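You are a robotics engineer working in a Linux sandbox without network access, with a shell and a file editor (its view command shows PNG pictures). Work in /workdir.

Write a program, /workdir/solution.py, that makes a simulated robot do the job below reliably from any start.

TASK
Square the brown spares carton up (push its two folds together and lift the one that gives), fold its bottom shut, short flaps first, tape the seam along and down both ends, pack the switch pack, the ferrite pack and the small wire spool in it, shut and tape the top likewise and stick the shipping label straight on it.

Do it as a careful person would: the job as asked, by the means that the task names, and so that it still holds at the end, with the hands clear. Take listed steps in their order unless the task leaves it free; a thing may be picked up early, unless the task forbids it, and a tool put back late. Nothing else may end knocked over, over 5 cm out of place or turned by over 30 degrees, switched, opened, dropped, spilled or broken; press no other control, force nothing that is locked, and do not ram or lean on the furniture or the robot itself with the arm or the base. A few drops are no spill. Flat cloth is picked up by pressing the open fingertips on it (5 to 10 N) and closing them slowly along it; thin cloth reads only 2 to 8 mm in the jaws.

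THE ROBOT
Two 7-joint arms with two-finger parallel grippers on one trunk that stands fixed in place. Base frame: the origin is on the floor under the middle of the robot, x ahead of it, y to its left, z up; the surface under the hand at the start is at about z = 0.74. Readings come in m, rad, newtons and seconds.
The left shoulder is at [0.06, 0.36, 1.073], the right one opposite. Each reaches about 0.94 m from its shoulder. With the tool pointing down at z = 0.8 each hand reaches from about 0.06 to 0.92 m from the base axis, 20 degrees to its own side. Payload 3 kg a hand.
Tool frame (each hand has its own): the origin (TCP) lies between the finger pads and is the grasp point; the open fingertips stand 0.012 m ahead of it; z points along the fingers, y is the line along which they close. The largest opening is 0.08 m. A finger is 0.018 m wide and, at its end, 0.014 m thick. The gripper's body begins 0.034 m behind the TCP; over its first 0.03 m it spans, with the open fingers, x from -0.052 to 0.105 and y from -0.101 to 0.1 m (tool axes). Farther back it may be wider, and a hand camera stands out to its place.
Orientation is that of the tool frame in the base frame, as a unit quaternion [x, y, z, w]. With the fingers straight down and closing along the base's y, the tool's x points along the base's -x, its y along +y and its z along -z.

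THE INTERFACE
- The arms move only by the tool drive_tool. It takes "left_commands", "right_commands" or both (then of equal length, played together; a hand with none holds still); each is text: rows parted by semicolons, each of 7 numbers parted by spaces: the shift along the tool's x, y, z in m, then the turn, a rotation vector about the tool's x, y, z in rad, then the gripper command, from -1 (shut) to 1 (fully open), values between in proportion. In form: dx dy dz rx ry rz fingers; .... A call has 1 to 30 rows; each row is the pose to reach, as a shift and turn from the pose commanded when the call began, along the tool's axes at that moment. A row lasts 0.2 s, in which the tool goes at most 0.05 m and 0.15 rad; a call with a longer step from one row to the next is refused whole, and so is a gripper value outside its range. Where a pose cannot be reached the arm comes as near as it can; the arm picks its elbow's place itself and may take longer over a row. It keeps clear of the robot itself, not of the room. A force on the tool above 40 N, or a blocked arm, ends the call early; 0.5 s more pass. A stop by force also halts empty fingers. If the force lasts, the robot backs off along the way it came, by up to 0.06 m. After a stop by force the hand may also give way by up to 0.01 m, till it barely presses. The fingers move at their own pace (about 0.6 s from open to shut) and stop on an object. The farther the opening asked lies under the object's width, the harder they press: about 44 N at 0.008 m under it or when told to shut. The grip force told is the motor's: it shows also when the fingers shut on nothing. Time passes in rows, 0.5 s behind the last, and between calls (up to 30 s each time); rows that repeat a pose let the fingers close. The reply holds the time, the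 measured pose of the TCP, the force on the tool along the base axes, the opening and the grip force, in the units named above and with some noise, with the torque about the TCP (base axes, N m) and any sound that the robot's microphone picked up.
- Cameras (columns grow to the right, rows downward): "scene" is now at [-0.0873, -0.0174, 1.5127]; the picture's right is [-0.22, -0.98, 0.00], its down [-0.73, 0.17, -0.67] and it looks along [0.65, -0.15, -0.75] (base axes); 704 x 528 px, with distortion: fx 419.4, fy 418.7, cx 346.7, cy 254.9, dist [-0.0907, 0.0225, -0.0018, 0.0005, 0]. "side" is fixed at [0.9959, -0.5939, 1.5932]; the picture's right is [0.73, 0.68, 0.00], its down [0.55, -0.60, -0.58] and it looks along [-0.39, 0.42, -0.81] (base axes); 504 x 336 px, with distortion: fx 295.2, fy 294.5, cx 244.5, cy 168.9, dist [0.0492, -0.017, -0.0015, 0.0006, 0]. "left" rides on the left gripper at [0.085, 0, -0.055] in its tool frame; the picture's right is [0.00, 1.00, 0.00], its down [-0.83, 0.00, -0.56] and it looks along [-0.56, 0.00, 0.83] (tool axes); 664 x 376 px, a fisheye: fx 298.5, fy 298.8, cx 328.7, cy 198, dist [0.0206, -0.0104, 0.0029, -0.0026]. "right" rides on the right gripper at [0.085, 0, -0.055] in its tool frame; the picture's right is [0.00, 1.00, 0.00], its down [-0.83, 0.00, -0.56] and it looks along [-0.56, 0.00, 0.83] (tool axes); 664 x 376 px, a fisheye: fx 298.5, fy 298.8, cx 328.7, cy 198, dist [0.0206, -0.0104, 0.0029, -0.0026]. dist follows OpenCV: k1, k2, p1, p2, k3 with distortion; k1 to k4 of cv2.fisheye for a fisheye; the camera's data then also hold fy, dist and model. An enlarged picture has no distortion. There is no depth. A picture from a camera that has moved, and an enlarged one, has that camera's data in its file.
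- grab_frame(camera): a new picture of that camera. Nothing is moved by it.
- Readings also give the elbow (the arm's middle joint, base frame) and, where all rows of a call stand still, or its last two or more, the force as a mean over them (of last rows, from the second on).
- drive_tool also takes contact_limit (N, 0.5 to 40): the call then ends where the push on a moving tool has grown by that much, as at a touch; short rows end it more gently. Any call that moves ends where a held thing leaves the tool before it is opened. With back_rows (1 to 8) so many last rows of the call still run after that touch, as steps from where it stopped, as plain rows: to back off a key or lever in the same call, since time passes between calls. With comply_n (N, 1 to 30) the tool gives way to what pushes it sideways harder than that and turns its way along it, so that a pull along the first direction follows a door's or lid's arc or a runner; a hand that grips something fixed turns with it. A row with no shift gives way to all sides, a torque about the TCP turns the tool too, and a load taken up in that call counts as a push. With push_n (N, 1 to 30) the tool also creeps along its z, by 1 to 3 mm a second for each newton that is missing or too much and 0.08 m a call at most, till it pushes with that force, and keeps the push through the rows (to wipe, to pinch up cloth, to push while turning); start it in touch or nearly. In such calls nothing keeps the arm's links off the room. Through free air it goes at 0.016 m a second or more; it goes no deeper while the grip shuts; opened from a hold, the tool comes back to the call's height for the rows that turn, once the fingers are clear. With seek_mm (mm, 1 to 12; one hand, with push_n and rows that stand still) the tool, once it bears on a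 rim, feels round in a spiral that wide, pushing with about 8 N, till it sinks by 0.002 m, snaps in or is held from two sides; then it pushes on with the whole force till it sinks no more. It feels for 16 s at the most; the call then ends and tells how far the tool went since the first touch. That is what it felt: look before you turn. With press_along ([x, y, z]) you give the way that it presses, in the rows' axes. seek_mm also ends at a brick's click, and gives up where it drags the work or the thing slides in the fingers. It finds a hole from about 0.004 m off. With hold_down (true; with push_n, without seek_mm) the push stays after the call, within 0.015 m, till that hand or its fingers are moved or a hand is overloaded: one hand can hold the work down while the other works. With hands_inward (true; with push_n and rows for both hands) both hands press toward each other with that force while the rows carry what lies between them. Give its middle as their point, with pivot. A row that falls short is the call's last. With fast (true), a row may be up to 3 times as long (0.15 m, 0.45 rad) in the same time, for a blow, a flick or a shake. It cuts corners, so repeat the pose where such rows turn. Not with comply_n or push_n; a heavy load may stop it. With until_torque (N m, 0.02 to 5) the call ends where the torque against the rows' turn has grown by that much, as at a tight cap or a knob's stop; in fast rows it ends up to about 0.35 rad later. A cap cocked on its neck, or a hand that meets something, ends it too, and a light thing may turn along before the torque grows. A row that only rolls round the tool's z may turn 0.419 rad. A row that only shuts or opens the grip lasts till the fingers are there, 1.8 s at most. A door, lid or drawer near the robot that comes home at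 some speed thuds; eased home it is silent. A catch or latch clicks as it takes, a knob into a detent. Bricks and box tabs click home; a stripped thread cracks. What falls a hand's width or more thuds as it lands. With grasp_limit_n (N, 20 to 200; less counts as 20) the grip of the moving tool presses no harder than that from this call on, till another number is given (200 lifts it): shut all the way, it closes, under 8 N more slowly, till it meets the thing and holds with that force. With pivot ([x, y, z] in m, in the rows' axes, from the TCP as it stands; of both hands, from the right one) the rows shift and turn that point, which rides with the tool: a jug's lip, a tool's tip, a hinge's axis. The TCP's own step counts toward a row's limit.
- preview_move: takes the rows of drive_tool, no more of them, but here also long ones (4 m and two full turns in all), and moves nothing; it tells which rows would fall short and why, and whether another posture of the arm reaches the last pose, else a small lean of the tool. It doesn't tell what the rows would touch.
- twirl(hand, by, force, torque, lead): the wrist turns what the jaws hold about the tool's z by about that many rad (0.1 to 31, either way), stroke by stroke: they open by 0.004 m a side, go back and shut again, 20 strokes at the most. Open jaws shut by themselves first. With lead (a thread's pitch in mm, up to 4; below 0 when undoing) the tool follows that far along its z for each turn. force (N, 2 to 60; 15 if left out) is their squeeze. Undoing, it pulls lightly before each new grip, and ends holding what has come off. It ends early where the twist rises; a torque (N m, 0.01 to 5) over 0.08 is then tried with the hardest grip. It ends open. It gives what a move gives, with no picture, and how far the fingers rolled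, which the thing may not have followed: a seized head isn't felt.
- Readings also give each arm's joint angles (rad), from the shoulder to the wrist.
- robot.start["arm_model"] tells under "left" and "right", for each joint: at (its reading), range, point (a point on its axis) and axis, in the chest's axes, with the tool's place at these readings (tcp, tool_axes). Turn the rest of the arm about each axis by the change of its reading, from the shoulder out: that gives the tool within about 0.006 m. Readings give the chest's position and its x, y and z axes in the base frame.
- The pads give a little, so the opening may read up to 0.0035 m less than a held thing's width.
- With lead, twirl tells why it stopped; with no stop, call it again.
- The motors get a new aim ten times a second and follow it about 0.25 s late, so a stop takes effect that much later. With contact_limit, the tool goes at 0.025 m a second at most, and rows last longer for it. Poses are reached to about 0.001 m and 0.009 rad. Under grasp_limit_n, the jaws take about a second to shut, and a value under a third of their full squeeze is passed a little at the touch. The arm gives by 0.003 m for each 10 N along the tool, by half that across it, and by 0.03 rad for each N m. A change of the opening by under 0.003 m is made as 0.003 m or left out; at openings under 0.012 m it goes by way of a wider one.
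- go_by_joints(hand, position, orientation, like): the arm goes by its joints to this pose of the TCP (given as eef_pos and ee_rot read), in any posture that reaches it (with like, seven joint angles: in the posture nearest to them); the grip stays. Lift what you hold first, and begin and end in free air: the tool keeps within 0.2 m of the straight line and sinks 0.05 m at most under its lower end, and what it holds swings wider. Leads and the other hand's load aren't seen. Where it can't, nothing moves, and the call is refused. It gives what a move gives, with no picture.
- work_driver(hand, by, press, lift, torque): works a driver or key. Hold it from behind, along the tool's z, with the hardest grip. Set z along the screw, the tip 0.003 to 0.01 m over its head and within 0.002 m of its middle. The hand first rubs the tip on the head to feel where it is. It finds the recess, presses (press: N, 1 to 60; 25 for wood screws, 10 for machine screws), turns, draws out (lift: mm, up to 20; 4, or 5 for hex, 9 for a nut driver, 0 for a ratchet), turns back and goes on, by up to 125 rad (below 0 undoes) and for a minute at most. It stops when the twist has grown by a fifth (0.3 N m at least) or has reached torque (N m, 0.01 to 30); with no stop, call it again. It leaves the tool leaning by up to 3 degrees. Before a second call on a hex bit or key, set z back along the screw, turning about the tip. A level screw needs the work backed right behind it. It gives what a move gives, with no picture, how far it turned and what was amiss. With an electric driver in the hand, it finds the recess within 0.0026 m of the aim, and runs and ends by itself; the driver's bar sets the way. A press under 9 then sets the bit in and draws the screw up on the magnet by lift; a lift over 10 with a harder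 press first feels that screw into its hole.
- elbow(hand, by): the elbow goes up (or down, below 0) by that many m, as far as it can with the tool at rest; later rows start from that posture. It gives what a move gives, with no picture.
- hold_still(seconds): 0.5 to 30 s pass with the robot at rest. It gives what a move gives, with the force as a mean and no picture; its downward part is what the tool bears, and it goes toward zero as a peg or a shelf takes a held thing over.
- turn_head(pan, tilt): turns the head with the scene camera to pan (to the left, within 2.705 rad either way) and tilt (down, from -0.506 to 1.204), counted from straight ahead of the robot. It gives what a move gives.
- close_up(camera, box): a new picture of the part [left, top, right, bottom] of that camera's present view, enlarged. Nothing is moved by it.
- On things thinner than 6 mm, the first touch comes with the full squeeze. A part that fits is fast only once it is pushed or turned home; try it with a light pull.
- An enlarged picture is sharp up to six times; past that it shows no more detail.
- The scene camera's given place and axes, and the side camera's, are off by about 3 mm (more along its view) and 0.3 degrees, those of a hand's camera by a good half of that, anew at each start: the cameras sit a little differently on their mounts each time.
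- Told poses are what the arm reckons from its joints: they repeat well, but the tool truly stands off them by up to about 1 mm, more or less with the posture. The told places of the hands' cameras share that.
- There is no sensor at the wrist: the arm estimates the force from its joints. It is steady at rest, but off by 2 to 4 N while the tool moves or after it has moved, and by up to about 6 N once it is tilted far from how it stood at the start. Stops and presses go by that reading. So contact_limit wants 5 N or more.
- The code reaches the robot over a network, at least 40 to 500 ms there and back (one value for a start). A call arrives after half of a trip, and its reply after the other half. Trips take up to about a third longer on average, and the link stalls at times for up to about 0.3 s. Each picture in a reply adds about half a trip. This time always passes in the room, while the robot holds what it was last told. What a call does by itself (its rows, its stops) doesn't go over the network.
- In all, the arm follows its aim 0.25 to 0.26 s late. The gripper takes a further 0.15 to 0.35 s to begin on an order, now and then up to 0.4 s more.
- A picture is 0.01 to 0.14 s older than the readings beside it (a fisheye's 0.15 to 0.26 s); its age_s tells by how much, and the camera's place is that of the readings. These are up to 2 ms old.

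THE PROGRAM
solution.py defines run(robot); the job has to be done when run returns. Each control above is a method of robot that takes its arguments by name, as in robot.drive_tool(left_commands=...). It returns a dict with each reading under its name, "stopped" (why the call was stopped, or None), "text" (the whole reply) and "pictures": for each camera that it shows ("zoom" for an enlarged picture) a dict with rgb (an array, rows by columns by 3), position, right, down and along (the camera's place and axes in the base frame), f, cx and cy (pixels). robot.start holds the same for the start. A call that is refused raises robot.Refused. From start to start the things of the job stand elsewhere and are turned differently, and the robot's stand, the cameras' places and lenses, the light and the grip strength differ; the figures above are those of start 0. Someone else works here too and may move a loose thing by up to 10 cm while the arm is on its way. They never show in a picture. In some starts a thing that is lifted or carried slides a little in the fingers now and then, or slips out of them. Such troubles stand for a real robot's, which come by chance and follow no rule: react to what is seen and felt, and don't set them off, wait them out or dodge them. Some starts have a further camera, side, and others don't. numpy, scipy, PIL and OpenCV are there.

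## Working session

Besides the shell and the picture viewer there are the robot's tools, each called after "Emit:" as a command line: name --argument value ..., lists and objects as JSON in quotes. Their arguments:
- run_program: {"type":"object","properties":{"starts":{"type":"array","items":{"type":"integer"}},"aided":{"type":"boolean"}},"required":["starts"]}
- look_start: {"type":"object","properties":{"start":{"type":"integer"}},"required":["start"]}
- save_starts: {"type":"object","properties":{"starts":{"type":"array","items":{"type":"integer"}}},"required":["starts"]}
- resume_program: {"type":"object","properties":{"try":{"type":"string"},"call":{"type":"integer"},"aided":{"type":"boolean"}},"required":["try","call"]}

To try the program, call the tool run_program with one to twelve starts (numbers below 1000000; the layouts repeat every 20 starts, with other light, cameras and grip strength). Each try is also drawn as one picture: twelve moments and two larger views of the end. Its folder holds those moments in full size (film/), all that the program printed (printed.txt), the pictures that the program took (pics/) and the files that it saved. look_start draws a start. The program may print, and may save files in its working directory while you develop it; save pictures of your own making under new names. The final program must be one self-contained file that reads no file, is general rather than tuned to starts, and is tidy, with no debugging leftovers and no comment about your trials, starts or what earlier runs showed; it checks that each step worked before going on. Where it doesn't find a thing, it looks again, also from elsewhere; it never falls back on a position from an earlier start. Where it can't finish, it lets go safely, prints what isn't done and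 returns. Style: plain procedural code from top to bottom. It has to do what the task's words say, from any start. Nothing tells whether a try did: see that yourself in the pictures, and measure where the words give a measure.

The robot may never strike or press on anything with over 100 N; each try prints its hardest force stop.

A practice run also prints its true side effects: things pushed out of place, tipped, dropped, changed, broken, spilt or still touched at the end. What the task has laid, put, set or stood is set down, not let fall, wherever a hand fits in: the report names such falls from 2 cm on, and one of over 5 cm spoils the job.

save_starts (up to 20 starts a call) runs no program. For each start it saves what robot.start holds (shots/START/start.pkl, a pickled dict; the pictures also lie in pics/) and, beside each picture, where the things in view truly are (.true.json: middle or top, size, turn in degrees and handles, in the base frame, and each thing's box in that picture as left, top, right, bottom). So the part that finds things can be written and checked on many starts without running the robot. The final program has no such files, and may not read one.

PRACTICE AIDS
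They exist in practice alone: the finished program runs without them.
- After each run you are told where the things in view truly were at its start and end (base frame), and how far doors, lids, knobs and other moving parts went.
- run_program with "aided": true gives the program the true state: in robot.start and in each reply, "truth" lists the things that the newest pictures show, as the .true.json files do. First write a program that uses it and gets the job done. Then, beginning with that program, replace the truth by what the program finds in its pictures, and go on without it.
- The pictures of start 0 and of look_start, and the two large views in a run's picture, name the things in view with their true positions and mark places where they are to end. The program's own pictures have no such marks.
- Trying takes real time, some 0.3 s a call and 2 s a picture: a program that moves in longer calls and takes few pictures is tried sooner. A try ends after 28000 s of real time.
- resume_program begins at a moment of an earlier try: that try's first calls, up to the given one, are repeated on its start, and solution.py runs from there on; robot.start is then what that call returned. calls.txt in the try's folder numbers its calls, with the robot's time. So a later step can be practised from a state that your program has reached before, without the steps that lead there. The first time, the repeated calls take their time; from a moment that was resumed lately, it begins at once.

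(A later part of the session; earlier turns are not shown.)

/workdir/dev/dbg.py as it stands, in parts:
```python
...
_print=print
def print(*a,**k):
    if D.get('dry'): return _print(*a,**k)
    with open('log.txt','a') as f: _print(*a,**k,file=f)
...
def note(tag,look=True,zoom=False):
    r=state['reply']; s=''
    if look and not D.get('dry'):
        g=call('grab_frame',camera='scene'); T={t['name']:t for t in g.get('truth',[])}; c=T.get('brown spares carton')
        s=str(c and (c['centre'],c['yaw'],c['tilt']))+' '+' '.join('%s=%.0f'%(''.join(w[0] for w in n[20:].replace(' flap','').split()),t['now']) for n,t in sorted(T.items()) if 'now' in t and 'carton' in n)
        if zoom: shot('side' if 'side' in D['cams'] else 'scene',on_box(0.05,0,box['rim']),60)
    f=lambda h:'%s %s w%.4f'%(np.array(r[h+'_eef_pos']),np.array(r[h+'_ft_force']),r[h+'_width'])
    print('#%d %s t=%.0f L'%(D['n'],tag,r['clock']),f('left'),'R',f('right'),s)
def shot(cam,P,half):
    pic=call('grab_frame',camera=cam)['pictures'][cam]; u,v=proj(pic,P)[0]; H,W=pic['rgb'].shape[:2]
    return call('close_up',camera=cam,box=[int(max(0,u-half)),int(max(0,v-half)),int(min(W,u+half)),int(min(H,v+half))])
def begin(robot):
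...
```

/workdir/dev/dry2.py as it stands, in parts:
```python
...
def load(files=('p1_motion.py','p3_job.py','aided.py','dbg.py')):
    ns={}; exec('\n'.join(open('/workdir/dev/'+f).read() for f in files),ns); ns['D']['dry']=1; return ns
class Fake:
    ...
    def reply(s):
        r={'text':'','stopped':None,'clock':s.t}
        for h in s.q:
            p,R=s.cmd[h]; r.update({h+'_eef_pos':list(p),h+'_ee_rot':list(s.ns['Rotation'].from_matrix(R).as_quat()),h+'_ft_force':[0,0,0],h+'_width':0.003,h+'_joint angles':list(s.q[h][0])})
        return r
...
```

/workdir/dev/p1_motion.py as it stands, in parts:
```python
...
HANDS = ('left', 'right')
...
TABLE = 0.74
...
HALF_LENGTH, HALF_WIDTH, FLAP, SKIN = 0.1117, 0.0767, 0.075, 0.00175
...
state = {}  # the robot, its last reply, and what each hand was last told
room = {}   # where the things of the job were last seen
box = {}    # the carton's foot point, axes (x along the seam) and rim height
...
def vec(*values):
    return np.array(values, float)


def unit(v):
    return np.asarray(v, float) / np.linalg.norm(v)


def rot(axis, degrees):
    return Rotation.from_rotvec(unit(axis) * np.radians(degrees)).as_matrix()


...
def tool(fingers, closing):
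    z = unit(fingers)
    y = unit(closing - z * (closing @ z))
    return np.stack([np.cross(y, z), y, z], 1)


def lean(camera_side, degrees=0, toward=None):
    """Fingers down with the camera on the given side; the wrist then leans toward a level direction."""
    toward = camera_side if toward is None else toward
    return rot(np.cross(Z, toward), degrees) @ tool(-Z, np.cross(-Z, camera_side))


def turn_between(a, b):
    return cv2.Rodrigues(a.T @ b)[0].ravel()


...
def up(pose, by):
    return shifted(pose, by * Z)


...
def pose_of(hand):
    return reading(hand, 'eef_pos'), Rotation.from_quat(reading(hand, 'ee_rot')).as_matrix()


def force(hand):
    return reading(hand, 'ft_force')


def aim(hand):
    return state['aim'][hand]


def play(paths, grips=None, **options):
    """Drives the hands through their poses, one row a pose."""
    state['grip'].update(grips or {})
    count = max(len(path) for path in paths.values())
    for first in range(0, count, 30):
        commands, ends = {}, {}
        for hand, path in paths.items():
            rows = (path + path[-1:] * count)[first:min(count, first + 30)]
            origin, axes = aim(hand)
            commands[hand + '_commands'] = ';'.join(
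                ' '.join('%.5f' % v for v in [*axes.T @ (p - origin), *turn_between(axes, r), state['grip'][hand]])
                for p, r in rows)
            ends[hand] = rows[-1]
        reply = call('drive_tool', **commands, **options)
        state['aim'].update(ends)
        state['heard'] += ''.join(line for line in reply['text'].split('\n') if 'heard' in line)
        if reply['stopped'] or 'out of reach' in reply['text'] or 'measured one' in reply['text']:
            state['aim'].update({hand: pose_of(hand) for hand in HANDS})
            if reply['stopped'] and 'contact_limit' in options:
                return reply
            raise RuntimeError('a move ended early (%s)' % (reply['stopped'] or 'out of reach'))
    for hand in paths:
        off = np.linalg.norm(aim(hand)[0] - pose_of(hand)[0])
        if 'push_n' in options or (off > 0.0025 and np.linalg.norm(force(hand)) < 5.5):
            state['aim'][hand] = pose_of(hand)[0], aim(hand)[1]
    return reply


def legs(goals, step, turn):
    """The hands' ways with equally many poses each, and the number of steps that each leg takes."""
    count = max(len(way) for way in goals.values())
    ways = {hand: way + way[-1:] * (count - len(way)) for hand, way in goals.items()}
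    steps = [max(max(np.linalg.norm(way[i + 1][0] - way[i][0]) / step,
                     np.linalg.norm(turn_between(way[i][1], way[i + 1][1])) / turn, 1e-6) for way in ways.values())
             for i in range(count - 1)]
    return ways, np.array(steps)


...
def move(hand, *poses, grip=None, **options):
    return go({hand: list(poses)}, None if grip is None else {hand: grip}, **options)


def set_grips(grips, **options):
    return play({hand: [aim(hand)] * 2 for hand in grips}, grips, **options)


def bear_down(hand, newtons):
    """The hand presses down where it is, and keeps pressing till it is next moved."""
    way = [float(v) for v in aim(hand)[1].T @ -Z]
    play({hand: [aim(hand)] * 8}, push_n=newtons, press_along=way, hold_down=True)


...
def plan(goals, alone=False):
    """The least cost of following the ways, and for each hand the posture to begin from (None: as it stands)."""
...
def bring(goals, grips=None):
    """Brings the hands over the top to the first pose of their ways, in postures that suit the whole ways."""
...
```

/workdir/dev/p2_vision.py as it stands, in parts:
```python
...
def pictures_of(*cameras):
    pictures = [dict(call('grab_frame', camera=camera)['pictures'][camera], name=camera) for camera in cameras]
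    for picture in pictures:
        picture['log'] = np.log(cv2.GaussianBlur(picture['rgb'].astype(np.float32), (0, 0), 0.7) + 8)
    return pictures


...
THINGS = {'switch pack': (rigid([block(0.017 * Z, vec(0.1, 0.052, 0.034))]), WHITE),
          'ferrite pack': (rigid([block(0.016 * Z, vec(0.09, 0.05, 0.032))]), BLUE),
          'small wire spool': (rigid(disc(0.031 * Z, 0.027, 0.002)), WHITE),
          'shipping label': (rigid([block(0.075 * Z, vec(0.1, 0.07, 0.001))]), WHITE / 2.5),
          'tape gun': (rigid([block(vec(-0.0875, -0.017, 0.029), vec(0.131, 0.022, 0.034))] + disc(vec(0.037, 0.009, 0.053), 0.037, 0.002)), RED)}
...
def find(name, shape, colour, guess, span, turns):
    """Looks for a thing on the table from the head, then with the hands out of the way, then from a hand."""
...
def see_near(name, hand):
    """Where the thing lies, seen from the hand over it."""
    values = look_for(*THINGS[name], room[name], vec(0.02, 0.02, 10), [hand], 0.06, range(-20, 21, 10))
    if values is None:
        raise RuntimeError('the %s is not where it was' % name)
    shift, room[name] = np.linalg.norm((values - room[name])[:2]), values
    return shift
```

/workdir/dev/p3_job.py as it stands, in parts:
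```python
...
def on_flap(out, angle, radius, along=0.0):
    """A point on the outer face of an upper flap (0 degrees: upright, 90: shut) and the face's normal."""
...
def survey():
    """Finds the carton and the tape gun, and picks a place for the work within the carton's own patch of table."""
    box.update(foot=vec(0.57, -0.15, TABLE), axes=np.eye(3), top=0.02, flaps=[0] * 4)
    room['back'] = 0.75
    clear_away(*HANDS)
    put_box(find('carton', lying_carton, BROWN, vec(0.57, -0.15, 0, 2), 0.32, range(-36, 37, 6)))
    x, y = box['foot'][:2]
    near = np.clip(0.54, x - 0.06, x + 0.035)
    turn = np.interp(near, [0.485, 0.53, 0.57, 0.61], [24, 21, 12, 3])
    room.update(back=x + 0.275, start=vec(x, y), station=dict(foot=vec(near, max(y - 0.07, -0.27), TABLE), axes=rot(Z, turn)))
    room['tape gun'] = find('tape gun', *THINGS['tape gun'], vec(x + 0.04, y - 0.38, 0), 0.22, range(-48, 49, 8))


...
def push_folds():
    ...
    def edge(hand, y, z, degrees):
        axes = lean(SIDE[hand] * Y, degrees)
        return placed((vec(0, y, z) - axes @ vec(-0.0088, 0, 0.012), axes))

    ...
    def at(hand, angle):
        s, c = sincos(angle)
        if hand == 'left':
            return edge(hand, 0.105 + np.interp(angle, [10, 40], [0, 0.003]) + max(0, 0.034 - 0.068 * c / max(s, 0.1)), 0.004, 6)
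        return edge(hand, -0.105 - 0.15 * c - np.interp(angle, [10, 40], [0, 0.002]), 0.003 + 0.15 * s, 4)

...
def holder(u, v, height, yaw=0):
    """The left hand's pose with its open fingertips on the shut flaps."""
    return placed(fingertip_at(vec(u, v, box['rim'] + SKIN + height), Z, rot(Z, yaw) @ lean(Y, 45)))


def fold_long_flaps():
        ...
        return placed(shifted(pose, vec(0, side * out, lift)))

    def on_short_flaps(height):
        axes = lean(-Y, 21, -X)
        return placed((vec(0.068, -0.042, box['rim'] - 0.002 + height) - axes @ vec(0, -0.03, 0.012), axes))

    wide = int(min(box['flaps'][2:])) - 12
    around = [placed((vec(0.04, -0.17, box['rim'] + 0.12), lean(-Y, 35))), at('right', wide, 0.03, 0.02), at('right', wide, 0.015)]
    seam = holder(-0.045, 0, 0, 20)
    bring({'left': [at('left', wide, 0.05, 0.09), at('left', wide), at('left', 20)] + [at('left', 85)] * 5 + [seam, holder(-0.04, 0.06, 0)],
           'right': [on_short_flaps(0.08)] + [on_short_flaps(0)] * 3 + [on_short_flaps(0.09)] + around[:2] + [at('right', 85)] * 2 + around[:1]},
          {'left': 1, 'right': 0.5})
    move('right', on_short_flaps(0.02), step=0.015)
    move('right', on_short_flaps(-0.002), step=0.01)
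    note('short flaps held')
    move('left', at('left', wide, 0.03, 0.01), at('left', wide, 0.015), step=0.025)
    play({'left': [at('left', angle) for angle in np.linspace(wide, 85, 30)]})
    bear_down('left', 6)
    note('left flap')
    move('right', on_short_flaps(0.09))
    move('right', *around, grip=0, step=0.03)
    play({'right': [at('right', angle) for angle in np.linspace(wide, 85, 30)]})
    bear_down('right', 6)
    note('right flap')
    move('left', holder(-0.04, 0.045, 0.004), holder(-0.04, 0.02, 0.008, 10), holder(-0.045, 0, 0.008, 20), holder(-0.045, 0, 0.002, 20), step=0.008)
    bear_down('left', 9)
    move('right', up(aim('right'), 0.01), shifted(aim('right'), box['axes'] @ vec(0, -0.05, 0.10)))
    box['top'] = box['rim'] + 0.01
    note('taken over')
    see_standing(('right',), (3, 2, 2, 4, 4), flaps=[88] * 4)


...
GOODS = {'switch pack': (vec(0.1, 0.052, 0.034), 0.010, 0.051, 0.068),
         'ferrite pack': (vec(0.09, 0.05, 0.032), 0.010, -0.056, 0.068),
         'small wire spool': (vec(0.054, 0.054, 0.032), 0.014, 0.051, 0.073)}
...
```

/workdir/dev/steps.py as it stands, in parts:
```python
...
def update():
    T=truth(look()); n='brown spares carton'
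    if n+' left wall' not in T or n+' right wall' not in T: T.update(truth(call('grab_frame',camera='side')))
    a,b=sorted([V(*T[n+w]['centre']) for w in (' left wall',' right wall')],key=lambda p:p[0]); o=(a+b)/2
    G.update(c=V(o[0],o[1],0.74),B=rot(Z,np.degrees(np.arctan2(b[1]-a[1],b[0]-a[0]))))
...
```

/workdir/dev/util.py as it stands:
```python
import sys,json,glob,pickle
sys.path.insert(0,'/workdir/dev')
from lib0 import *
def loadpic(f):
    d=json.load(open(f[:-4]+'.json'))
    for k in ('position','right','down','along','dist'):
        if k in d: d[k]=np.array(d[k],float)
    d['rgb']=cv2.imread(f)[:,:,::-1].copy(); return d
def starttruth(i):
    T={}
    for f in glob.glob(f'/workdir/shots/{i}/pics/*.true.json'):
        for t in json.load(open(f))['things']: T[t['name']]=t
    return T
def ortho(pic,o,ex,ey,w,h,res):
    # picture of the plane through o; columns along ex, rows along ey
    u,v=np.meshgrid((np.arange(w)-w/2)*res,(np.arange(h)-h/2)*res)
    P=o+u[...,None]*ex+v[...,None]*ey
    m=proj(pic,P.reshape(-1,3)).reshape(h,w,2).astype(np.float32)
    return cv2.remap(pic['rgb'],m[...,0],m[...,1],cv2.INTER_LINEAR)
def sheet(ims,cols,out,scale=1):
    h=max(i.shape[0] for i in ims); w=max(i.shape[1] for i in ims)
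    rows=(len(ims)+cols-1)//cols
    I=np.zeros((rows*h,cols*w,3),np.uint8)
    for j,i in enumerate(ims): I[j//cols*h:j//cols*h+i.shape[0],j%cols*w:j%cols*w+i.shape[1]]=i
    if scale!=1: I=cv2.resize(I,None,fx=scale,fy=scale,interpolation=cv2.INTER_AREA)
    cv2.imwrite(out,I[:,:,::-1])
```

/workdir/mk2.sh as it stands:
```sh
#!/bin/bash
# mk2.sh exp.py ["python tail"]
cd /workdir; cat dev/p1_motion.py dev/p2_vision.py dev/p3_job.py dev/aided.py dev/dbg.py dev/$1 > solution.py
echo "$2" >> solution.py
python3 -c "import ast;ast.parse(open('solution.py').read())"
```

View /workdir/start0/pics/000_scene.png

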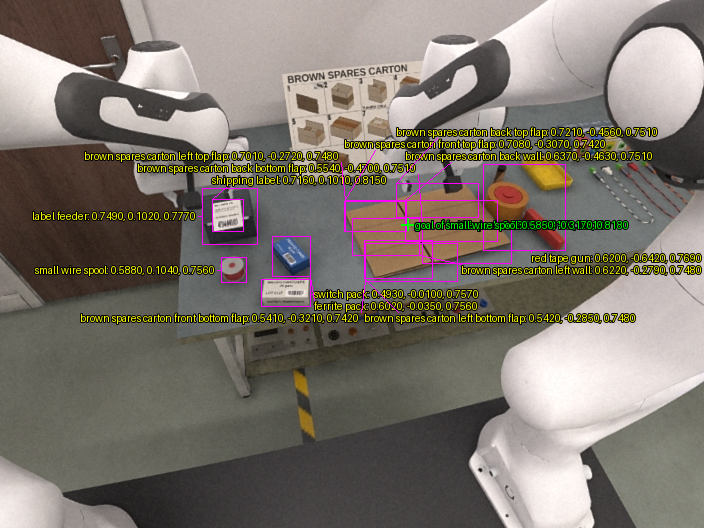

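```bash
cd /workdir && cat runs/059_start32/log.txt | cut -c1-260 | tail -70; cat dev/x1.py; cat runs/060_start21/log.txt | cut -c1-260 | tail -30
```

```text
0 == survey #0
  see#5 lying_carton s q0.96 (0.669 -0.151) 6 2 
  see#6 tape gun s q0.75 (0.697 -0.530) 14 
1 == open_up #6
  plan see_lying 0.01 {'l': None, 'r': None}
  see#10 lying_carton lrs q0.91 (0.669 -0.154) 6 2 ERR 0.4 0.6 -0.5 0.0
  plan push_folds 0.01 {'l': None, 'r': None}
  plan see_lying 0.01 {'l': None, 'r': None}
  see#21 lying_carton lrs q0.89 (0.670 -0.159) 6 35 ERR 1.2 -0.2 -0.4 0.7
2 == stand_up #21
  plan stand_up 0.06 {'l': None}
#27 at flap t=50 L [ 0.5721 -0.208   0.8299] [-1.2  0.2 -1.7] w0.0601 R [ 0.3999 -0.6     1.1499] [ 0.4 -1.   0.3] w0.0801 None bb=0 bt=0 bw=146 fb=0 ft=0 lb=0 lt=0 lw=34 rb=-0 rt=-0 rw=34
#29 lifted t=52 L [ 0.5917 -0.2074  0.9102] [-2.7 -0.6 -2.2] w0.0033 R [ 0.3999 -0.6     1.1499] [ 0.3 -0.7  0. ] w0.0801 None bb=-4 bt=-0 bw=158 fb=0 ft=3 lb=0 lt=-1 lw=22 rb=-0 rt=1 rw=22
#32 hanging t=60 L [ 0.5853 -0.1788  0.9769] [-1.2 -0.5 -1.4] w0.0033 R [ 0.3999 -0.6     1.1499] [ 0.5 -1.2 -1.3] w0.0801 ([0.566, -0.287, 0.867], 3.0, 89) bb=-1 bt=-0 bw=136 fb=0 ft=1 lb=0 lt=-1 lw=44 rb=-0 rw=44
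#36 standing t=65 L [ 0.5844 -0.1792  1.0345] [-1.5 -0.5 -2. ] w0.0517 R [ 0.3999 -0.5999  1.1499] [ 0.7 -1.1 -1.3] w0.0801 ([0.563, -0.284, 0.861], 3.0, 90) bb=-0 bt=-0 bw=139 fb=0 ft=1 lb=0 lt=-1 lw=41 rb=-0 rw=41
3 == square_up #36
  plan see_standing 0.02 {'l': None, 'r': None}
  see#40 standing_carton lrs q0.83 (0.616 -0.229) 3 42 1 1 -0 -1 ERR -0.8 0.7 -0.1 0.2 1.5 0.6 -0.1 -0.6
  plan square_up 0.54 {'l': array([ 2.34,  1.08, -2.52,  2.67,  1.17,  1.22, -0.51]), 'r': array([-1.78,  0.92,  2.11,  2.18, -0.25,  1.57, -2.67])}
#47 pinched t=94 L [ 0.5856 -0.1794  0.9648] [-0.9  1.7  0.8] w0.0033 R [ 0.646  -0.2789  0.9653] [ 1.8 -1.   0.6] w0.0033 ([0.563, -0.284, 0.861], 3.0, 90) bb=0 bt=-0 bw=139 fb=0 ft=1 lb=0 lt=-1 lw=41 rb=-0 rw=41
#49 bent t=99 L [ 0.473  -0.1452  0.9519] [ 9.6 -3.3  1.7] w0.0033 R [ 0.7583 -0.3096  0.9517] [-9.1  0.4  1.4] w0.0033 ([0.673, -0.278, 0.861], 4.0, 90) bb=-40 bt=1 bw=45 fb=-40 lb=0 lt=-1 lw=135 rb=-0 rt=1 rw=135
#53 squared t=106 L [ 0.5001 -0.1232  1.0621] [-0.2 -0.5 -1.4] w0.0284 R [ 0.7189 -0.3368  1.0673] [ 0.6 -0.6 -1.4] w0.0284 ([0.621, -0.306, 0.861], 3.0, 90) bb=-20 bt=1 bw=90 fb=-20 ft=0 lb=0 lt=-1 lw=90 rb=-0 rw=90
  plan see_standing 0.06 {'l': None, 'r': None}
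  see#57 standing_carton lrs q0.87 (0.616 -0.230) 3 91 1 0 -20 -20 ERR -0.5 -0.3 -0.1 0.3 1.0 0.4 -0.1 -0.0
4 == spread_long_flaps #57
  plan spread_long_flaps 0.06 {'l': None, 'r': None}
  plan see_standing 0.06 {'l': None, 'r': None}
  see#65 standing_carton lrs q0.80 (0.616 -0.231) 3 89 1 0 -53 -53 ERR -0.1 -0.4 -0.6 0.6 0.8 0.2 -0.8 -0.4
5 == crease_short_flaps #65
  plan crease_short_flaps 0.12 {'l': None, 'r': None}
  plan see_standing 0.07 {'l': None, 'r': None}
  see#74 standing_carton lrs q0.86 (0.621 -0.232) 4 87 46 47 -54 -53 ERR -0.2 -0.9 -0.5 0.3 -0.0 2.3 -0.9 -0.1
6 == fold_long_flaps #74
  plan fold_long_flaps 0.14 {'l': None, 'r': None}
#78 short flaps held t=153 L [ 0.5682 -0.0335  1.0267] [-1.9  1.7 -0.4] w0.0796 R [ 0.6588 -0.2712  0.9094] [-0.4 -2.2 15.3] w0.0601 ([0.622, -0.308, 0.861], 4.0, 90) bb=-53 bt=1 bw=93 fb=-53 ft=-0 lb=85 lw=87 rb=85 rt=1 rw=87
#82 left flap t=165 L [ 0.5778 -0.1895  0.9299] [-0.5 -2.1  5.8] w0.0796 R [ 0.659  -0.2705  0.9063] [ 0.2 -1.3  6.8] w0.0603 ([0.622, -0.304, 0.861], 4.0, 90) bb=82 bt=4 bw=92 fb=-57 ft=-3 lb=89 lw=88 rb=89 rt=1 rw=88
#87 right flap t=178 L [ 0.5783 -0.189   0.9294] [ 0.2 -0.6  5.8] w0.0796 R [ 0.6635 -0.2632  0.9297] [1.2 0.3 5.7] w0.0400 ([0.623, -0.303, 0.861], 4.0, 90) bb=82 bt=4 bw=92 fb=81 ft=1 lb=89 lw=88 rb=89 rt=1 rw=88
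#91 taken over t=185 L [ 0.5752 -0.2307  0.9242] [-0.3  1.5  8.8] w0.0794 R [ 0.6662 -0.3151  1.0224] [ 0.5 -1.9 -0.8] w0.0400 ([0.63, -0.309, 0.861], 14.0, 90) bb=90 bt=-0 bw=93 fb=88 ft=1 lb=90 lt=-1 lw=87 rb=90 rw=87
  plan see_standing 0.03 {'r': None}
  see#94 standing_carton rs q0.70 (0.615 -0.233) 14 87 88 88 89 88 ERR 0.7 0.8 0.0 -0.0 -1.8 -1.7 -1.2 0.2
7 == take_gun #94
  plan take_gun 100.93 {'r': array([-1.91,  0.83,  2.35,  2.3 , -0.55,  1.51,  0.43])}
  see#98 tape gun r q0.93 (0.694 -0.533) 16 ERR 0.6 -0.2 -0.1
  see#100 tape gun r q0.80 (0.696 -0.533) 16 ERR 3.0 0.4 -0.1
   >>#105 ['right hand out of reach, approached as far as the arm can: row 13 (row 13: the arm is stretched; short by 0.004 m and 0.035 rad)']
                       ~^^^^
  File "solution.py", line 843, in take_gun
    move('right', up(grasp, 0.2), *upright, step=0.03)
    ~~~~^^^^^^^^^^^^^^^^^^^^^^^^^^^^^^^^^^^^^^^^^^^^^^
  File "solution.py", line 165, in move
    return go({hand: list(poses)}, None if grip is None else {hand: grip}, **options)
  File "solution.py", line 160, in go
    return play({hand: [mix(way[i], way[i + 1], (mark - ends[i]) / steps[i]) for i, mark in zip(leg, marks)]
                 for hand, way in ways.items()}, grips, **options)
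  File "solution.py", line 135, in play
    raise RuntimeError('a move ended early (%s)' % (reply['stopped'] or 'out of reach'))
RuntimeError: a move ended early (out of reach)

#106 fail t=210 L [ 0.5751 -0.2309  0.9242] [-3.4  2.4  8.6] w0.0794 R [ 0.7116 -0.4395  1.0476] [ 2.6  0.3 -5.5] w0.0220 ([0.63, -0.309, 0.861], 14.0, 90) bb=90 bt=-1 bw=93 fb=88 lb=90 lt=-1 lw=87 rb=90 rw=87
def run(robot):
    begin(robot)
    def edge(hand, y, z, degrees):
        axes = lean(SIDE[hand] * Y, degrees)
        return placed((vec(0, y, z) - axes @ vec(-0.0088, 0, 0.012), axes))
    def rel(tag):
        note(tag); s=''
        for h in HANDS:
            p,R=pose_of(h); s+=' %s %s'%(h,(p+R@vec(-0.0088,0,0.012)-box['foot'])@box['axes'])
        print('      edges',s)
    rel('start')
    for zr,sq in ((0.0082,0.005),(0.0095,0.005),(0.007,0.005),(0.0082,0.009)):
        go({'left':[edge('left',0.121,0.004,6)],'right':[edge('right',-0.271,zr,4)]},step=0.01)
        go({'left':[edge('left',0.11-sq,0.004,6)],'right':[edge('right',-0.26+sq,zr,4)]},step=0.004); rel('squeezed %.4f'%zr)
        for a in (6,12):
            s,c=sincos(a); go({'right':[edge('right',-0.11+sq-0.15*c,zr-0.0052+0.15*s,4)]},step=0.004); rel('  lift %d'%a)
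        move('right',edge('right',-0.271,0.03,4),step=0.01)
    pictures_of('right')
#24 start t=49 L [ 0.5217 -0.1082  0.7557] [ 1.5 -0.6  2.1] w0.0000 R [ 0.5024 -0.5197  0.76  ] [-0.5  0.1  0.2] w0.0000 ([0.515, -0.236, 0.742], -93.0, 0) bb=0 bt=0 bw=178 fb=0 ft=0 lb=0 lt=0 lw=2 rb=-0
      edges  left [-0.0016  0.1208  0.0046] right [ 0.001  -0.2716  0.0087]
#27 squeezed 0.0082 t=53 L [ 0.5231 -0.1199  0.7548] [ 2.7 11.4  3.6] w0.0000 R [ 0.5029 -0.5079  0.7608] [ -0.7 -10.7  -0.3] w0.0000 ([0.516, -0.239, 0.742], -93.0, 0) bb=0 bt=0 bw=178 fb=0 ft=0 lb=0 lt=0 lw=2 rb=-0
      edges  left [0.0005 0.1092 0.0037] right [ 0.001  -0.2598  0.0094]
#29   lift 6 t=56 L [ 0.5232 -0.1196  0.7548] [ 2.5 11.6  3.1] w0.0000 R [ 0.5034 -0.5074  0.7715] [ -0.3 -10.4  -1.5] w0.0000 ([0.516, -0.239, 0.744], -93.0, 1) bb=0 bt=0 bw=178 fb=0 ft=0 lb=0 lt=0 lw=2 rb=-0
      edges  left [0.0006 0.1095 0.0037] right [ 0.0014 -0.2593  0.0201]
#31   lift 12 t=58 L [ 0.5212 -0.1235  0.7553] [2.3 0.7 0.4] w0.0000 R [ 0.5033 -0.5005  0.7864] [-0.7 -1.  -1.5] w0.0000 ([0.516, -0.245, 0.742], -93.0, 0) bb=0 bt=0 bw=178 fb=0 ft=0 lb=0 lt=0 lw=2 rb=-0
      edges  left [-0.0012  0.1055  0.0042] right [ 0.0009 -0.2523  0.0351]
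#35 squeezed 0.0095 t=64 L [ 0.5227 -0.1196  0.7549] [1.2 9.2 2.6] w0.0000 R [ 0.503  -0.5078  0.7622] [ -1.4 -10.3   1.2] w0.0000 ([0.516, -0.239, 0.742], -93.0, 0) bb=0 bt=0 bw=178 fb=0 ft=0 lb=0 lt=0 lw=2 rb=-0
      edges  left [0.0001 0.1095 0.0038] right [ 0.0011 -0.2597  0.0108]
#37   lift 6 t=66 L [ 0.5215 -0.1242  0.7552] [2.  1.2 1. ] w0.0000 R [ 0.5031 -0.5029  0.7718] [-1.   0.7 -0.6] w0.0000 ([0.516, -0.244, 0.742], -93.0, 0) bb=0 bt=0 bw=178 fb=0 ft=0 lb=0 lt=0 lw=2 rb=-0
      edges  left [-0.0009  0.1048  0.0041] right [ 0.0008 -0.2548  0.0204]
#39   lift 12 t=69 L [ 0.5216 -0.1241  0.7552] [2.  1.1 1. ] w0.0000 R [ 0.5035 -0.5004  0.7877] [-0.5  0.  -0.4] w0.0000 ([0.516, -0.244, 0.742], -93.0, 0) bb=0 bt=0 bw=178 fb=0 ft=0 lb=0 lt=0 lw=2 rb=-0
      edges  left [-0.0008  0.1049  0.0041] right [ 0.0011 -0.2523  0.0363]
#43 squeezed 0.0070 t=75 L [ 0.5228 -0.1195  0.7547] [-0.3 11.2  2.8] w0.0000 R [ 0.5027 -0.5076  0.7601] [ -0.7 -10.4  -0.4] w0.0000 ([0.516, -0.239, 0.742], -93.0, 0) bb=0 bt=0 bw=178 fb=0 ft=0 lb=0 lt=0 lw=2 rb=-0
      edges  left [0.0001 0.1096 0.0036] right [ 0.0008 -0.2596  0.0087]
#45   lift 6 t=77 L [ 0.5214 -0.1239  0.7554] [1.6 0.8 0.6] w0.0000 R [ 0.5034 -0.5028  0.7697] [ 0.7 -0.3 -1.1] w0.0000 ([0.516, -0.244, 0.742], -93.0, 0) bb=0 bt=0 bw=178 fb=0 ft=0 lb=0 lt=0 lw=2 rb=-0
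      edges  left [-0.001   0.1051  0.0043] right [ 0.0011 -0.2547  0.0183]
#47   lift 12 t=80 L [ 0.5215 -0.1238  0.7554] [0.9 0.1 0.4] w0.0000 R [ 0.5031 -0.5004  0.7847] [-1.4 -1.  -0.5] w0.0000 ([0.516, -0.244, 0.742], -93.0, 0) bb=0 bt=0 bw=178 fb=0 ft=0 lb=0 lt=0 lw=2 rb=-0
      edges  left [-0.0009  0.1052  0.0043] right [ 0.0007 -0.2523  0.0333]
#51 squeezed 0.0082 t=86 L [ 0.5243 -0.1199  0.7548] [ 2.2 22.   2.8] w0.0000 R [ 0.503  -0.5072  0.7614] [ -2.  -21.1  -0.4] w0.0000 ([0.518, -0.239, 0.742], -93.0, 0) bb=0 bt=0 bw=178 fb=0 ft=0 lb=0 lt=0 lw=2 rb=-0
      edges  left [0.0017 0.1093 0.0036] right [ 0.0011 -0.2592  0.01  ]
#53   lift 6 t=88 L [ 0.5244 -0.1197  0.7548] [ 2.5 22.3  2.6] w0.0000 R [ 0.5033 -0.5068  0.7725] [ -1.3 -21.9   0.1] w0.0000 ([0.518, -0.239, 0.742], -93.0, 0) bb=0 bt=0 bw=174 fb=0 ft=0 lb=0 lt=0 lw=6 rb=-0
      edges  left [0.0018 0.1095 0.0036] right [ 0.0014 -0.2588  0.021 ]
#55   lift 12 t=91 L [ 0.5244 -0.1195  0.7548] [ 2.3 22.8  2.6] w0.0000 R [ 0.5034 -0.504   0.7883] [ -2.  -19.5   2. ] w0.0000 ([0.518, -0.239, 0.742], -93.0, 0) bb=0 bt=0 bw=167 fb=0 ft=0 lb=0 lt=0 lw=13 rb=-0
      edges  left [0.0018 0.1097 0.0036] right [ 0.0013 -0.256   0.0369]
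```

```bash
cd /workdir && grep -h ">>" runs/*/printed.txt runs/*/log.txt 2>/dev/null | sed 's/^ *>>#*[0-9]* *//' | sed 's/[0-9.]\+/N/g' | sort | uniq -c | sort -rn | cut -c1-330 | head -30; cat dev/dry2.py; cat dev/t13.py dev/vutil.py; python3 - <<'E'
import json
for s in (0,):
    t=json.load(open('/workdir/shots/%d/pics/000_scene.true.json'%s))
    t=t if isinstance(t,list) else t.get('things',t)
    for a in t:
        if 'label' in a['name']: print(a)
E
```

```text
     10 ['stopped in row N (right hand): the force on the tool passed its limit at N N (the readings are from after the stop); the commanded pose is now the measured one']
     10 ["left joints allow a turn about the tool's z of: [N, -N]"]
      8 ['stops so far: N, the hardest at N N']
      8 ['stopped in row N (right hand): the force on the to']
      8 ['right hand out of reach, approached as far as the arm can: row N (row N: joint N, N at its end (N is at the shoulder); short by N m and N rad)']
      6 ['heard: rip']
      4 ['left hand out of reach, approached as far as the arm can: row N (row N: the arm would meet the other arm; short by N m and N rad)']
      4 ["stopped in row N (right hand): the force on the tool changed by as much as was asked; the commanded pose now lies on the row's line, as far along as the tool got"]
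      4 ["right joints allow a turn about the tool's z of: [N, -N]"]
      3 ['stopped in row N (left hand): the force on the tool passed its limit at N N (the readings are from after the stop); the commanded pose is now the measured one']
      3 ["stopped in row N (left hand): the force on the tool changed by as much as was asked; the commanded pose now lies on the row's line, as far along as the tool got"]
      2 ['stopped in row N (left hand): the force on the too']
      2 ['left hand out of reach, approached as far as the arm can: row N (row N: joint N, N at its end (N is at the shoulder); short by N m and N rad)']
      2 ["left joints allow a turn about the tool's z of: [N, -N]", "right joints allow a turn about the tool's z of: [N, -N]"]
      1 ['stops so far: N, the hardest at N N', 'stopped in row N (left hand): the force on the tool passed its limit at N N (the readings are from after the stop); the commanded pose is now the measured one']
      1 ['stopped in row N (right hand): the held thing left the tool; the commanded pose is now the measured one']
      1 ['right hand out of reach, approached as far as the arm can: row N (row N: the arm is stretched; short by N m and N rad)']
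      1 ['right hand out of reach, approached as far as the arm can: row N (row N: joint N at its end (N is at the shoulder); short by N m and N rad)', 'heard: rip, rip, rip']
      1 ['right hand out of reach, approached as far as the arm can: row N (row N: joint N at its end (N is at the shoulder); short by N m and N rad)', 'heard: rip']
      1 ['left hand out of reach, approached as far as the arm can: row N (row N: the arm is stretched; short by N m and N rad)']
      1 ['left hand out of reach, approached as far as the arm can: row N (row N: the arm is stretched; short by N m and N rad)', "left joints allow a turn about the tool's z of: [N, -N]"]
      1 ['heard: thud']
      1 ['heard: thud', 'stopped in row N (right hand): the held thing left the tool; the commanded pose is now the measured one']
      1 ['heard: snap']
      1 ['heard: rip, rip, rip']
      1 ["right hand out of reach, approached as far as the arm can: row N (row N: the arm would meet the robot's body; short by N m and N rad)"]
      1 ["left joints allow a turn about the tool's z of: [N, -N]", "right joints allow a turn about the tool's z of: [N, -N]", 'stopped in row N (left hand): the force on the tool passed its limit at N N (the readings are from after the stop); the commanded pose is now the measured one']
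# kinematic dry run of the whole job over the saved layouts
import sys,pickle,numpy as np,json,glob,time
from util import starttruth
def load(files=('p1_motion.py','p3_job.py','aided.py','dbg.py')):
    ns={}; exec('\n'.join(open('/workdir/dev/'+f).read() for f in files),ns); ns['D']['dry']=1; return ns
class Fake:
    def __init__(s,ns,i):
        s.ns=ns; s.start=pickle.load(open(f'/workdir/shots/{i}/start.pkl','rb')); s.t=0; s.log=[]
        s.q={h:np.array(s.start[h+'_joint angles'])[None] for h in ns['HANDS']}; s.cmd={h:s.pose(h) for h in s.q}
    def pose(s,h): T=s.ns['link_frames'](h,s.q[h])[0,7]; return T[:3,3],T[:3,:3]
    def reply(s):
        r={'text':'','stopped':None,'clock':s.t}
        for h in s.q:
            p,R=s.cmd[h]; r.update({h+'_eef_pos':list(p),h+'_ee_rot':list(s.ns['Rotation'].from_matrix(R).as_quat()),h+'_ft_force':[0,0,0],h+'_width':0.003,h+'_joint angles':list(s.q[h][0])})
        return r
    def drive_tool(s,**k):
        ns=s.ns; rows={h:np.array([[float(v) for v in r.split()] for r in k[h+'_commands'].split(';')]) for h in s.q if h+'_commands' in k}; c0=dict(s.cmd); lim=ns['state']['limits']
        import inspect; who=[f.function for f in inspect.stack() if f.function not in('drive_tool','call','play','go','move','<lambda>','set_grips','bear_down','rise','bring')][0]+('/b' if 'bring' in [f.function for f in inspect.stack()] else '')
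        for r in rows.values():
            d=np.diff(np.r_[np.zeros((1,7)),r],axis=0); assert np.linalg.norm(d[:,:3],axis=1).max()<0.05,who
        for i in range(len(r)):
            for h,r in rows.items():
                p,R=c0[h]; prev=s.cmd[h][1]; s.cmd[h]=(p+R@r[i,:3],R@ns['Rotation'].from_rotvec(r[i,3:6]).as_matrix())
                assert np.linalg.norm(ns['turn_between'](prev,s.cmd[h][1]))<0.15,who
                s.q[h],e=ns['reach'](h,s.q[h],s.cmd[h],4); m=np.minimum(s.q[h]-lim[:,0],lim[:,1]-s.q[h])[0]
                a,b=[ns['arm_balls'](x,s.q[x])[0] for x in s.q]; B=ns['BALLS'][:,4]; gap=(np.linalg.norm(a[:,None]-b,axis=-1)-B-B[:,None]).min()
                s.log.append((who,h,m.min(),m.argmin()+1,e[0],gap))
        s.t+=0.2*len(r)+0.9; return s.reply()
    def go_by_joints(s,hand,position,orientation,like):
        s.q[hand]=np.array(like)[None]; s.cmd[hand]=(np.array(position),s.ns['Rotation'].from_quat(orientation).as_matrix()); s.t+=4; return s.reply()
def station(ns,o):
    cx=np.clip(0.54,o[0]-0.06,o[0]+0.035); yaw=np.interp(cx,[0.485,0.53,0.57,0.61],[24,21,12,3]); cy=max(o[1]-0.07,-0.27)
    return dict(foot=ns['vec'](cx,cy,0.74),axes=ns['rot']((0,0,1),yaw))
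def one(i,verbose=False,station=station):
    ns=load(); f=Fake(ns,i); T=starttruth(i); vec=ns['vec']; box,room=ns['box'],ns['room']
    if not verbose: ns['print']=lambda *a:0
    ns['note']=lambda *a,**k:0; ns['begin'](f); c=T['brown spares carton']; o=vec(*c['centre'][:2],0.74)
    g=T.get('red tape gun',{'centre':[o[0]+0.03,o[1]-0.39,0.769],'yaw':0})
    box.update(foot=o,axes=ns['rot']((0,0,1),c['yaw']+90),top=0.02,shear=39); room.update(back=o[0]+0.275,station=station(ns,o),gun=(vec(*g['centre']),g['yaw'])); room['gun home']=room['gun']
    def st(hold=False): box['flaps']=[45,45]+[-36 if box['rim']>0.1 else -54]*2; return 39
    def feel(at,n,F): ns['move']('right',at(-0.003),step=0.005); f.t+=5; return -0.003
    ns.update(see_standing=st,see_good=lambda n:(vec(*T[n]['centre']),T[n]['yaw'] if 'pack' in n else 0),see_gun_in_hand=lambda:0,feel_in=feel)
    shut=['crease_short_flaps','fold_long_flaps','take_gun','lay_tape','put_gun_back']
    for step in ['push_folds','stand_up','square_up','spread_long_flaps']+shut+['turn_over','spread_long_flaps']+list(ns['GOODS'])+shut:
        ns[step]() if step in ns else ns['pack'](step)
        if step in('spread_long_flaps',): st()
    bad={}
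    for who,h,m,j,e,gap in f.log:
        if m<0.1: bad[who+':'+h[0]+str(j)]=min(bad.get(who+':'+h[0]+str(j),9),round(m,2))
        if e>0.002: bad[who+':miss'+h[0]]=max(bad.get(who+':miss'+h[0],0),round(e,3))
        if gap<0.03: bad[who+':gap']=min(bad.get(who+':gap',9),round(gap,3))
    print(i,o[:2],'t=%.0f'%f.t,' '.join('%s=%.1f%s'%(w[:5],c,'*'*n) for w,c,n in ns['D']['costs'] if c>0.45),'jumps',sum(c[2] for c in ns['D']['costs']),'\n    ',{k:float(v) for k,v in bad.items()},flush=True)
if __name__=='__main__':
    for i in sys.argv[1:]: one(int(i),len(sys.argv)==2)
from vutil import *
E={}
for i in range(20):
    T=starttruth(i); P=[lp(f'/workdir/shots/{i}/pics/000_scene.png')]; t0=time.time(); s='%2d'%i
    v=search(lying_carton,BROWN,P,vec(0.57,-0.17,0,2),(0.24,0.3),range(-30,31,6),0.012); v,q=fit(lying_carton,BROWN,P,v,vec(.02,.02,5,.01)); c=T['brown spares carton']
    s+=' cart %4.0f %4.0f %4.1f q%.2f'%(*(v[:2]-c['centre'][:2])*1000,v[2]-c['yaw']-90,q); o=v
    for n,g,sp,turns,tn,dy,per in (('tape gun',(0.04,-0.38),(0.16,0.2),range(-40,41,8),'red tape gun',0,360),('switch pack',(0,0.25),(0.2,0.25),range(0,180,15),0,0,180),('ferrite pack',(0,0.25),(0.2,0.25),range(0,180,15),0,0,180),('small wire spool',(0,0.25),(0.2,0.25),(0,),0,0,1e-3),('shipping label',(0.1,0.33),(0.15,0.2),range(-45,46,15),0,90,180)):
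        sh,col=THINGS[n]; v=search(sh,col,P,vec(o[0]+g[0],o[1]+g[1],0),sp,turns); v,q=fit(sh,col,P,v,vec(.02,.02,10)); t=T.get(tn or n)
        s+=' | %s '%n[:3]+('%4.0f %4.0f %4.1f q%.2f'%(*(v[:2]-t['centre'][:2])*1000,wrap(v[2]-t['yaw']-dy,per),q) if t else '  (%.2f %.2f)   q%.2f'%(v[0],v[1],q))
    print(s,'%.1fs'%(time.time()-t0),flush=True)
import sys,json,time,pickle,glob,numpy as np,cv2
from util import loadpic,starttruth,sheet,proj
exec(open('/workdir/dev/p1_motion.py').read()+open('/workdir/dev/p2_vision.py').read())
np.set_printoptions(precision=4,suppress=True,linewidth=170)
def lp(f):
    p=loadpic(f); p['name']=f[:-4].split('_')[-1]; p['log']=np.log(cv2.GaussianBlur(p['rgb'].astype(np.float32),(0,0),0.7)+8); return p
def draw(p,slabs,crop=True,size=300):
    im=p['rgb'].copy(); _,P,n=outline(slabs,edge_marks(slabs),p['position']); m=proj(p,P); k=1
    if crop:
        H,W=im.shape[:2]; lo=np.clip(m.min(0)-15,0,[W-20,H-20]).astype(int); hi=np.clip(m.max(0)+15,lo+20,[W,H]).astype(int); k=size/(hi-lo).max(); im=cv2.resize(im[lo[1]:hi[1],lo[0]:hi[0]],None,fx=k,fy=k,interpolation=cv2.INTER_CUBIC); m=(m-lo+0.5)*k-0.5
    for u,v in m: cv2.circle(im,(int(round(u)),int(round(v))),1,(0,255,0),-1)
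    return im
{'name': 'shipping label', 'centre': [0.716, 0.101, 0.815], 'size': [0.07, 0.1, 0.0], 'yaw': -89.0, 'tilt': 0, 'foot_top_z': [0.814, 0.816], 'box': [212, 199, 243, 231]}
{'name': 'label feeder', 'centre': [0.749, 0.102, 0.777], 'size': [0.12, 0.118, 0.075], 'yaw': -89.0, 'tilt': 0, 'foot_top_z': [0.74, 0.815], 'box': [202, 188, 257, 244]}
```

```bash
cd /workdir && python3 - <<'E'
import re
p='dev/p1_motion.py'; s=open(p).read()
old=s[s.index("        if reply['stopped'] or 'out of reach' in reply['text'] or"):s.index("def legs(")]
new='''        missed = max(np.linalg.norm(aim(hand)[0] - pose_of(hand)[0]) for hand in paths)
        if reply['stopped'] or ('out of reach' in reply['text'] and missed > 0.008):
            state['aim'].update({hand: pose_of(hand) for hand in HANDS})
            if reply['stopped'] and 'contact_limit' in options:
                return reply
            raise RuntimeError('a move ended early (%s)' % (reply['stopped'] or 'out of reach'))
    for hand in paths:
        (point, axes), free = pose_of(hand), np.linalg.norm(force(hand)) < 5.5
        if free and np.linalg.norm(turn_between(aim(hand)[1], axes)) > 0.03:
            state['aim'][hand] = point, axes
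        elif 'push_n' in options or (free and np.linalg.norm(aim(hand)[0] - point) > 0.0025):
            state['aim'][hand] = point, aim(hand)[1]
    return reply


'''
s=s.replace(old,new); open(p,'w').write(s)
p='dev/p3_job.py'; s=open(p).read()
s=s.replace("edge(hand, 0.105 + np.interp(angle, [10, 40], [0, 0.003])","edge(hand, 0.101 + np.interp(angle, [12, 40], [0, 0.007])")
s=s.replace("edge(hand, -0.105 - 0.15 * c - np.interp(angle, [10, 40], [0, 0.002])","edge(hand, -0.101 - 0.15 * c - np.interp(angle, [12, 40], [0, 0.006])")
old=s[s.index("    move('right', *around, grip=0, step=0.03)"):s.index("    move('right', up(aim('right'), 0.01), shifted")]
new='''    move('right', *around, grip=0.6, step=0.03)
    play({'right': [at('right', angle) for angle in np.linspace(wide, 85, 30)]})
    bear_down('right', 10)
    note('right flap')
    move('left', *[at('left', angle) for angle in (75, 60, 45)], at('left', 40, 0, 0.01), astride(45, 0.01), step=0.015)
    play({'left': [astride(angle) for angle in np.linspace(45, 88, 16)]})
    bear_down('left', 9)
'''
s=s.replace(old,new)
s=s.replace('''    def on_short_flaps(height):''','''    def astride(angle, lift=0.0):
        point = on_flap(Y, angle, np.interp(angle, [50, 90], [0.066, 0.0605]))[0]
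        return holder(-0.045, point[1] - 0.016, point[2] - box['rim'] - SKIN + lift, 20)

    def on_short_flaps(height):''')
s=s.replace("    seam = holder(-0.045, 0, 0, 20)\n","").replace("[seam, holder(-0.04, 0.06, 0)]","[astride(90), holder(-0.04, 0.06, 0)]")
s=s.replace("near = np.clip(0.54, x - 0.06, x + 0.035)","near = np.clip(0.54, x - 0.07, x + 0.035)").replace("[0.485, 0.53, 0.57, 0.61], [24, 21, 12, 3])","[0.485, 0.53, 0.57, 0.6], [24, 21, 12, 3])")
open(p,'w').write(s)
E
cat > dev/x2.py <<'E'


def S(f,*a):
    def g():
        print('== %s #%d'%(f.__name__,D['n'])); f(*a)
    return g
def label_test():
    x,y=room['start']
    room['shipping label'] = find('shipping label', *THINGS['shipping label'], vec(x + 0.1, y + 0.33, 0), 0.2, range(-45, 46, 15))
    L=lambda:(vec(*room['shipping label'][:2],TABLE+0.075),rot(Z,room['shipping label'][2]))
    def at(u,h,p,side):
        c,F=L(); ax=F@rot(Y,p-90)@lean(side*Y)
        return c+F@vec(u,0,h)-0.012*ax[:,2],ax
    way=lambda s:[at(-0.06,0.12,80,s),at(-0.07,0.04,35,s),at(-0.035,0,35,s),at(-0.02,0.06,60,s)]
    costs=[plan({'left':way(s)},alone=True)[0] for s in (1,-1)]; print(costs); s=(1,-1)[int(np.argmin(costs))]
    bring({'left':way(s)},{'left':-0.35}); see_near('shipping label','left')
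    c,F=L(); bring({'right':[(c+vec(-0.05,-0.27,0.12),tool(unit(vec(0,1,-0.0)),X)@rot(Z,0))]}) if 0 else None
    move('left',at(-0.075,0.04,35,s),at(-0.065,0,35,s),step=0.03); move('left',at(-0.035,0,35,s),step=0.01)
    def look(tag):
        note(tag,False); P=aim('left')[0]+F@vec(0.04,0,0); shot('side',P,30); shot('scene',P,45); pictures_of('left'); print('   ',D['T'].get('shipping label'))
    look('at label'); set_grips({'left':-1},grasp_limit_n=20); look('pinched')
    move('left',at(-0.034,0.012,38,s),step=0.005); look('lift1')
    move('left',at(-0.026,0.035,45,s),step=0.005); look('lift2')
    move('left',at(-0.026,0.10,45,s),step=0.01); look('lift3')
    move('left',at(-0.026,0.13,70,s),step=0.01); look('p70')
shut=[S(crease_short_flaps),S(fold_long_flaps),S(take_gun),S(lay_tape),S(put_gun_back)]
STEPS=[S(survey),S(open_up),S(stand_up),S(square_up),S(spread_long_flaps)]+shut+[S(turn_over),S(spread_long_flaps)]+[S(pack,n) for n in GOODS]+shut
FIRST,LAST=0,99
def run(robot):
    begin(robot)
    steps=[S(survey),S(label_test)] if abs(robot.start['left_eef_pos'][0]-0.5713)<1e-4 else STEPS
    try:
        for i,f in list(enumerate(steps))[FIRST:LAST]: print(i,end=' '); f()
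        note('end')
    except Exception as e:
        import traceback; print(traceback.format_exc()[-700:]); _print('FAILED at step',i,repr(e)[:200]); note('fail')
E
./mk2.sh x2.py; python3 - <<'E'
import sys; sys.path.insert(0,'/workdir/dev')
from util import starttruth
import os
for i in range(20):
    T=starttruth(i); c=T['brown spares carton']; print(i,c['centre'][:2],c['yaw']+90,os.path.exists(f'/workdir/shots/{i}/pics/000_side.png'),end=' | ')
E
```

```text
0 [0.625, -0.314] 5.0 True | 1 [0.511, -0.291] -3.0 True | 2 [0.657, -0.102] 0.0 True | 3 [0.474, -0.203] 4.0 True | 4 [0.624, -0.135] -1.0 True | 5 [0.666, -0.215] -4.0 True | 6 [0.616, -0.208] 12.0 True | 7 [0.522, -0.044] 7.0 True | 8 [0.452, -0.062] 19.0 True | 9 [0.581, -0.181] -5.0 True | 10 [0.666, -0.152] -5.0 True | 11 [0.528, -0.166] -4.0 True | 12 [0.669, -0.155] 6.0 True | 13 [0.628, -0.036] -5.0 True | 14 [0.608, -0.108] 10.0 True | 15 [0.619, -0.082] -7.0 True | 16 [0.479, -0.062] -3.0 True | 17 [0.622, -0.168] -8.0 True | 18 [0.586, -0.245] -15.0 True | 19 [0.476, -0.219] -4.0 True | 
```

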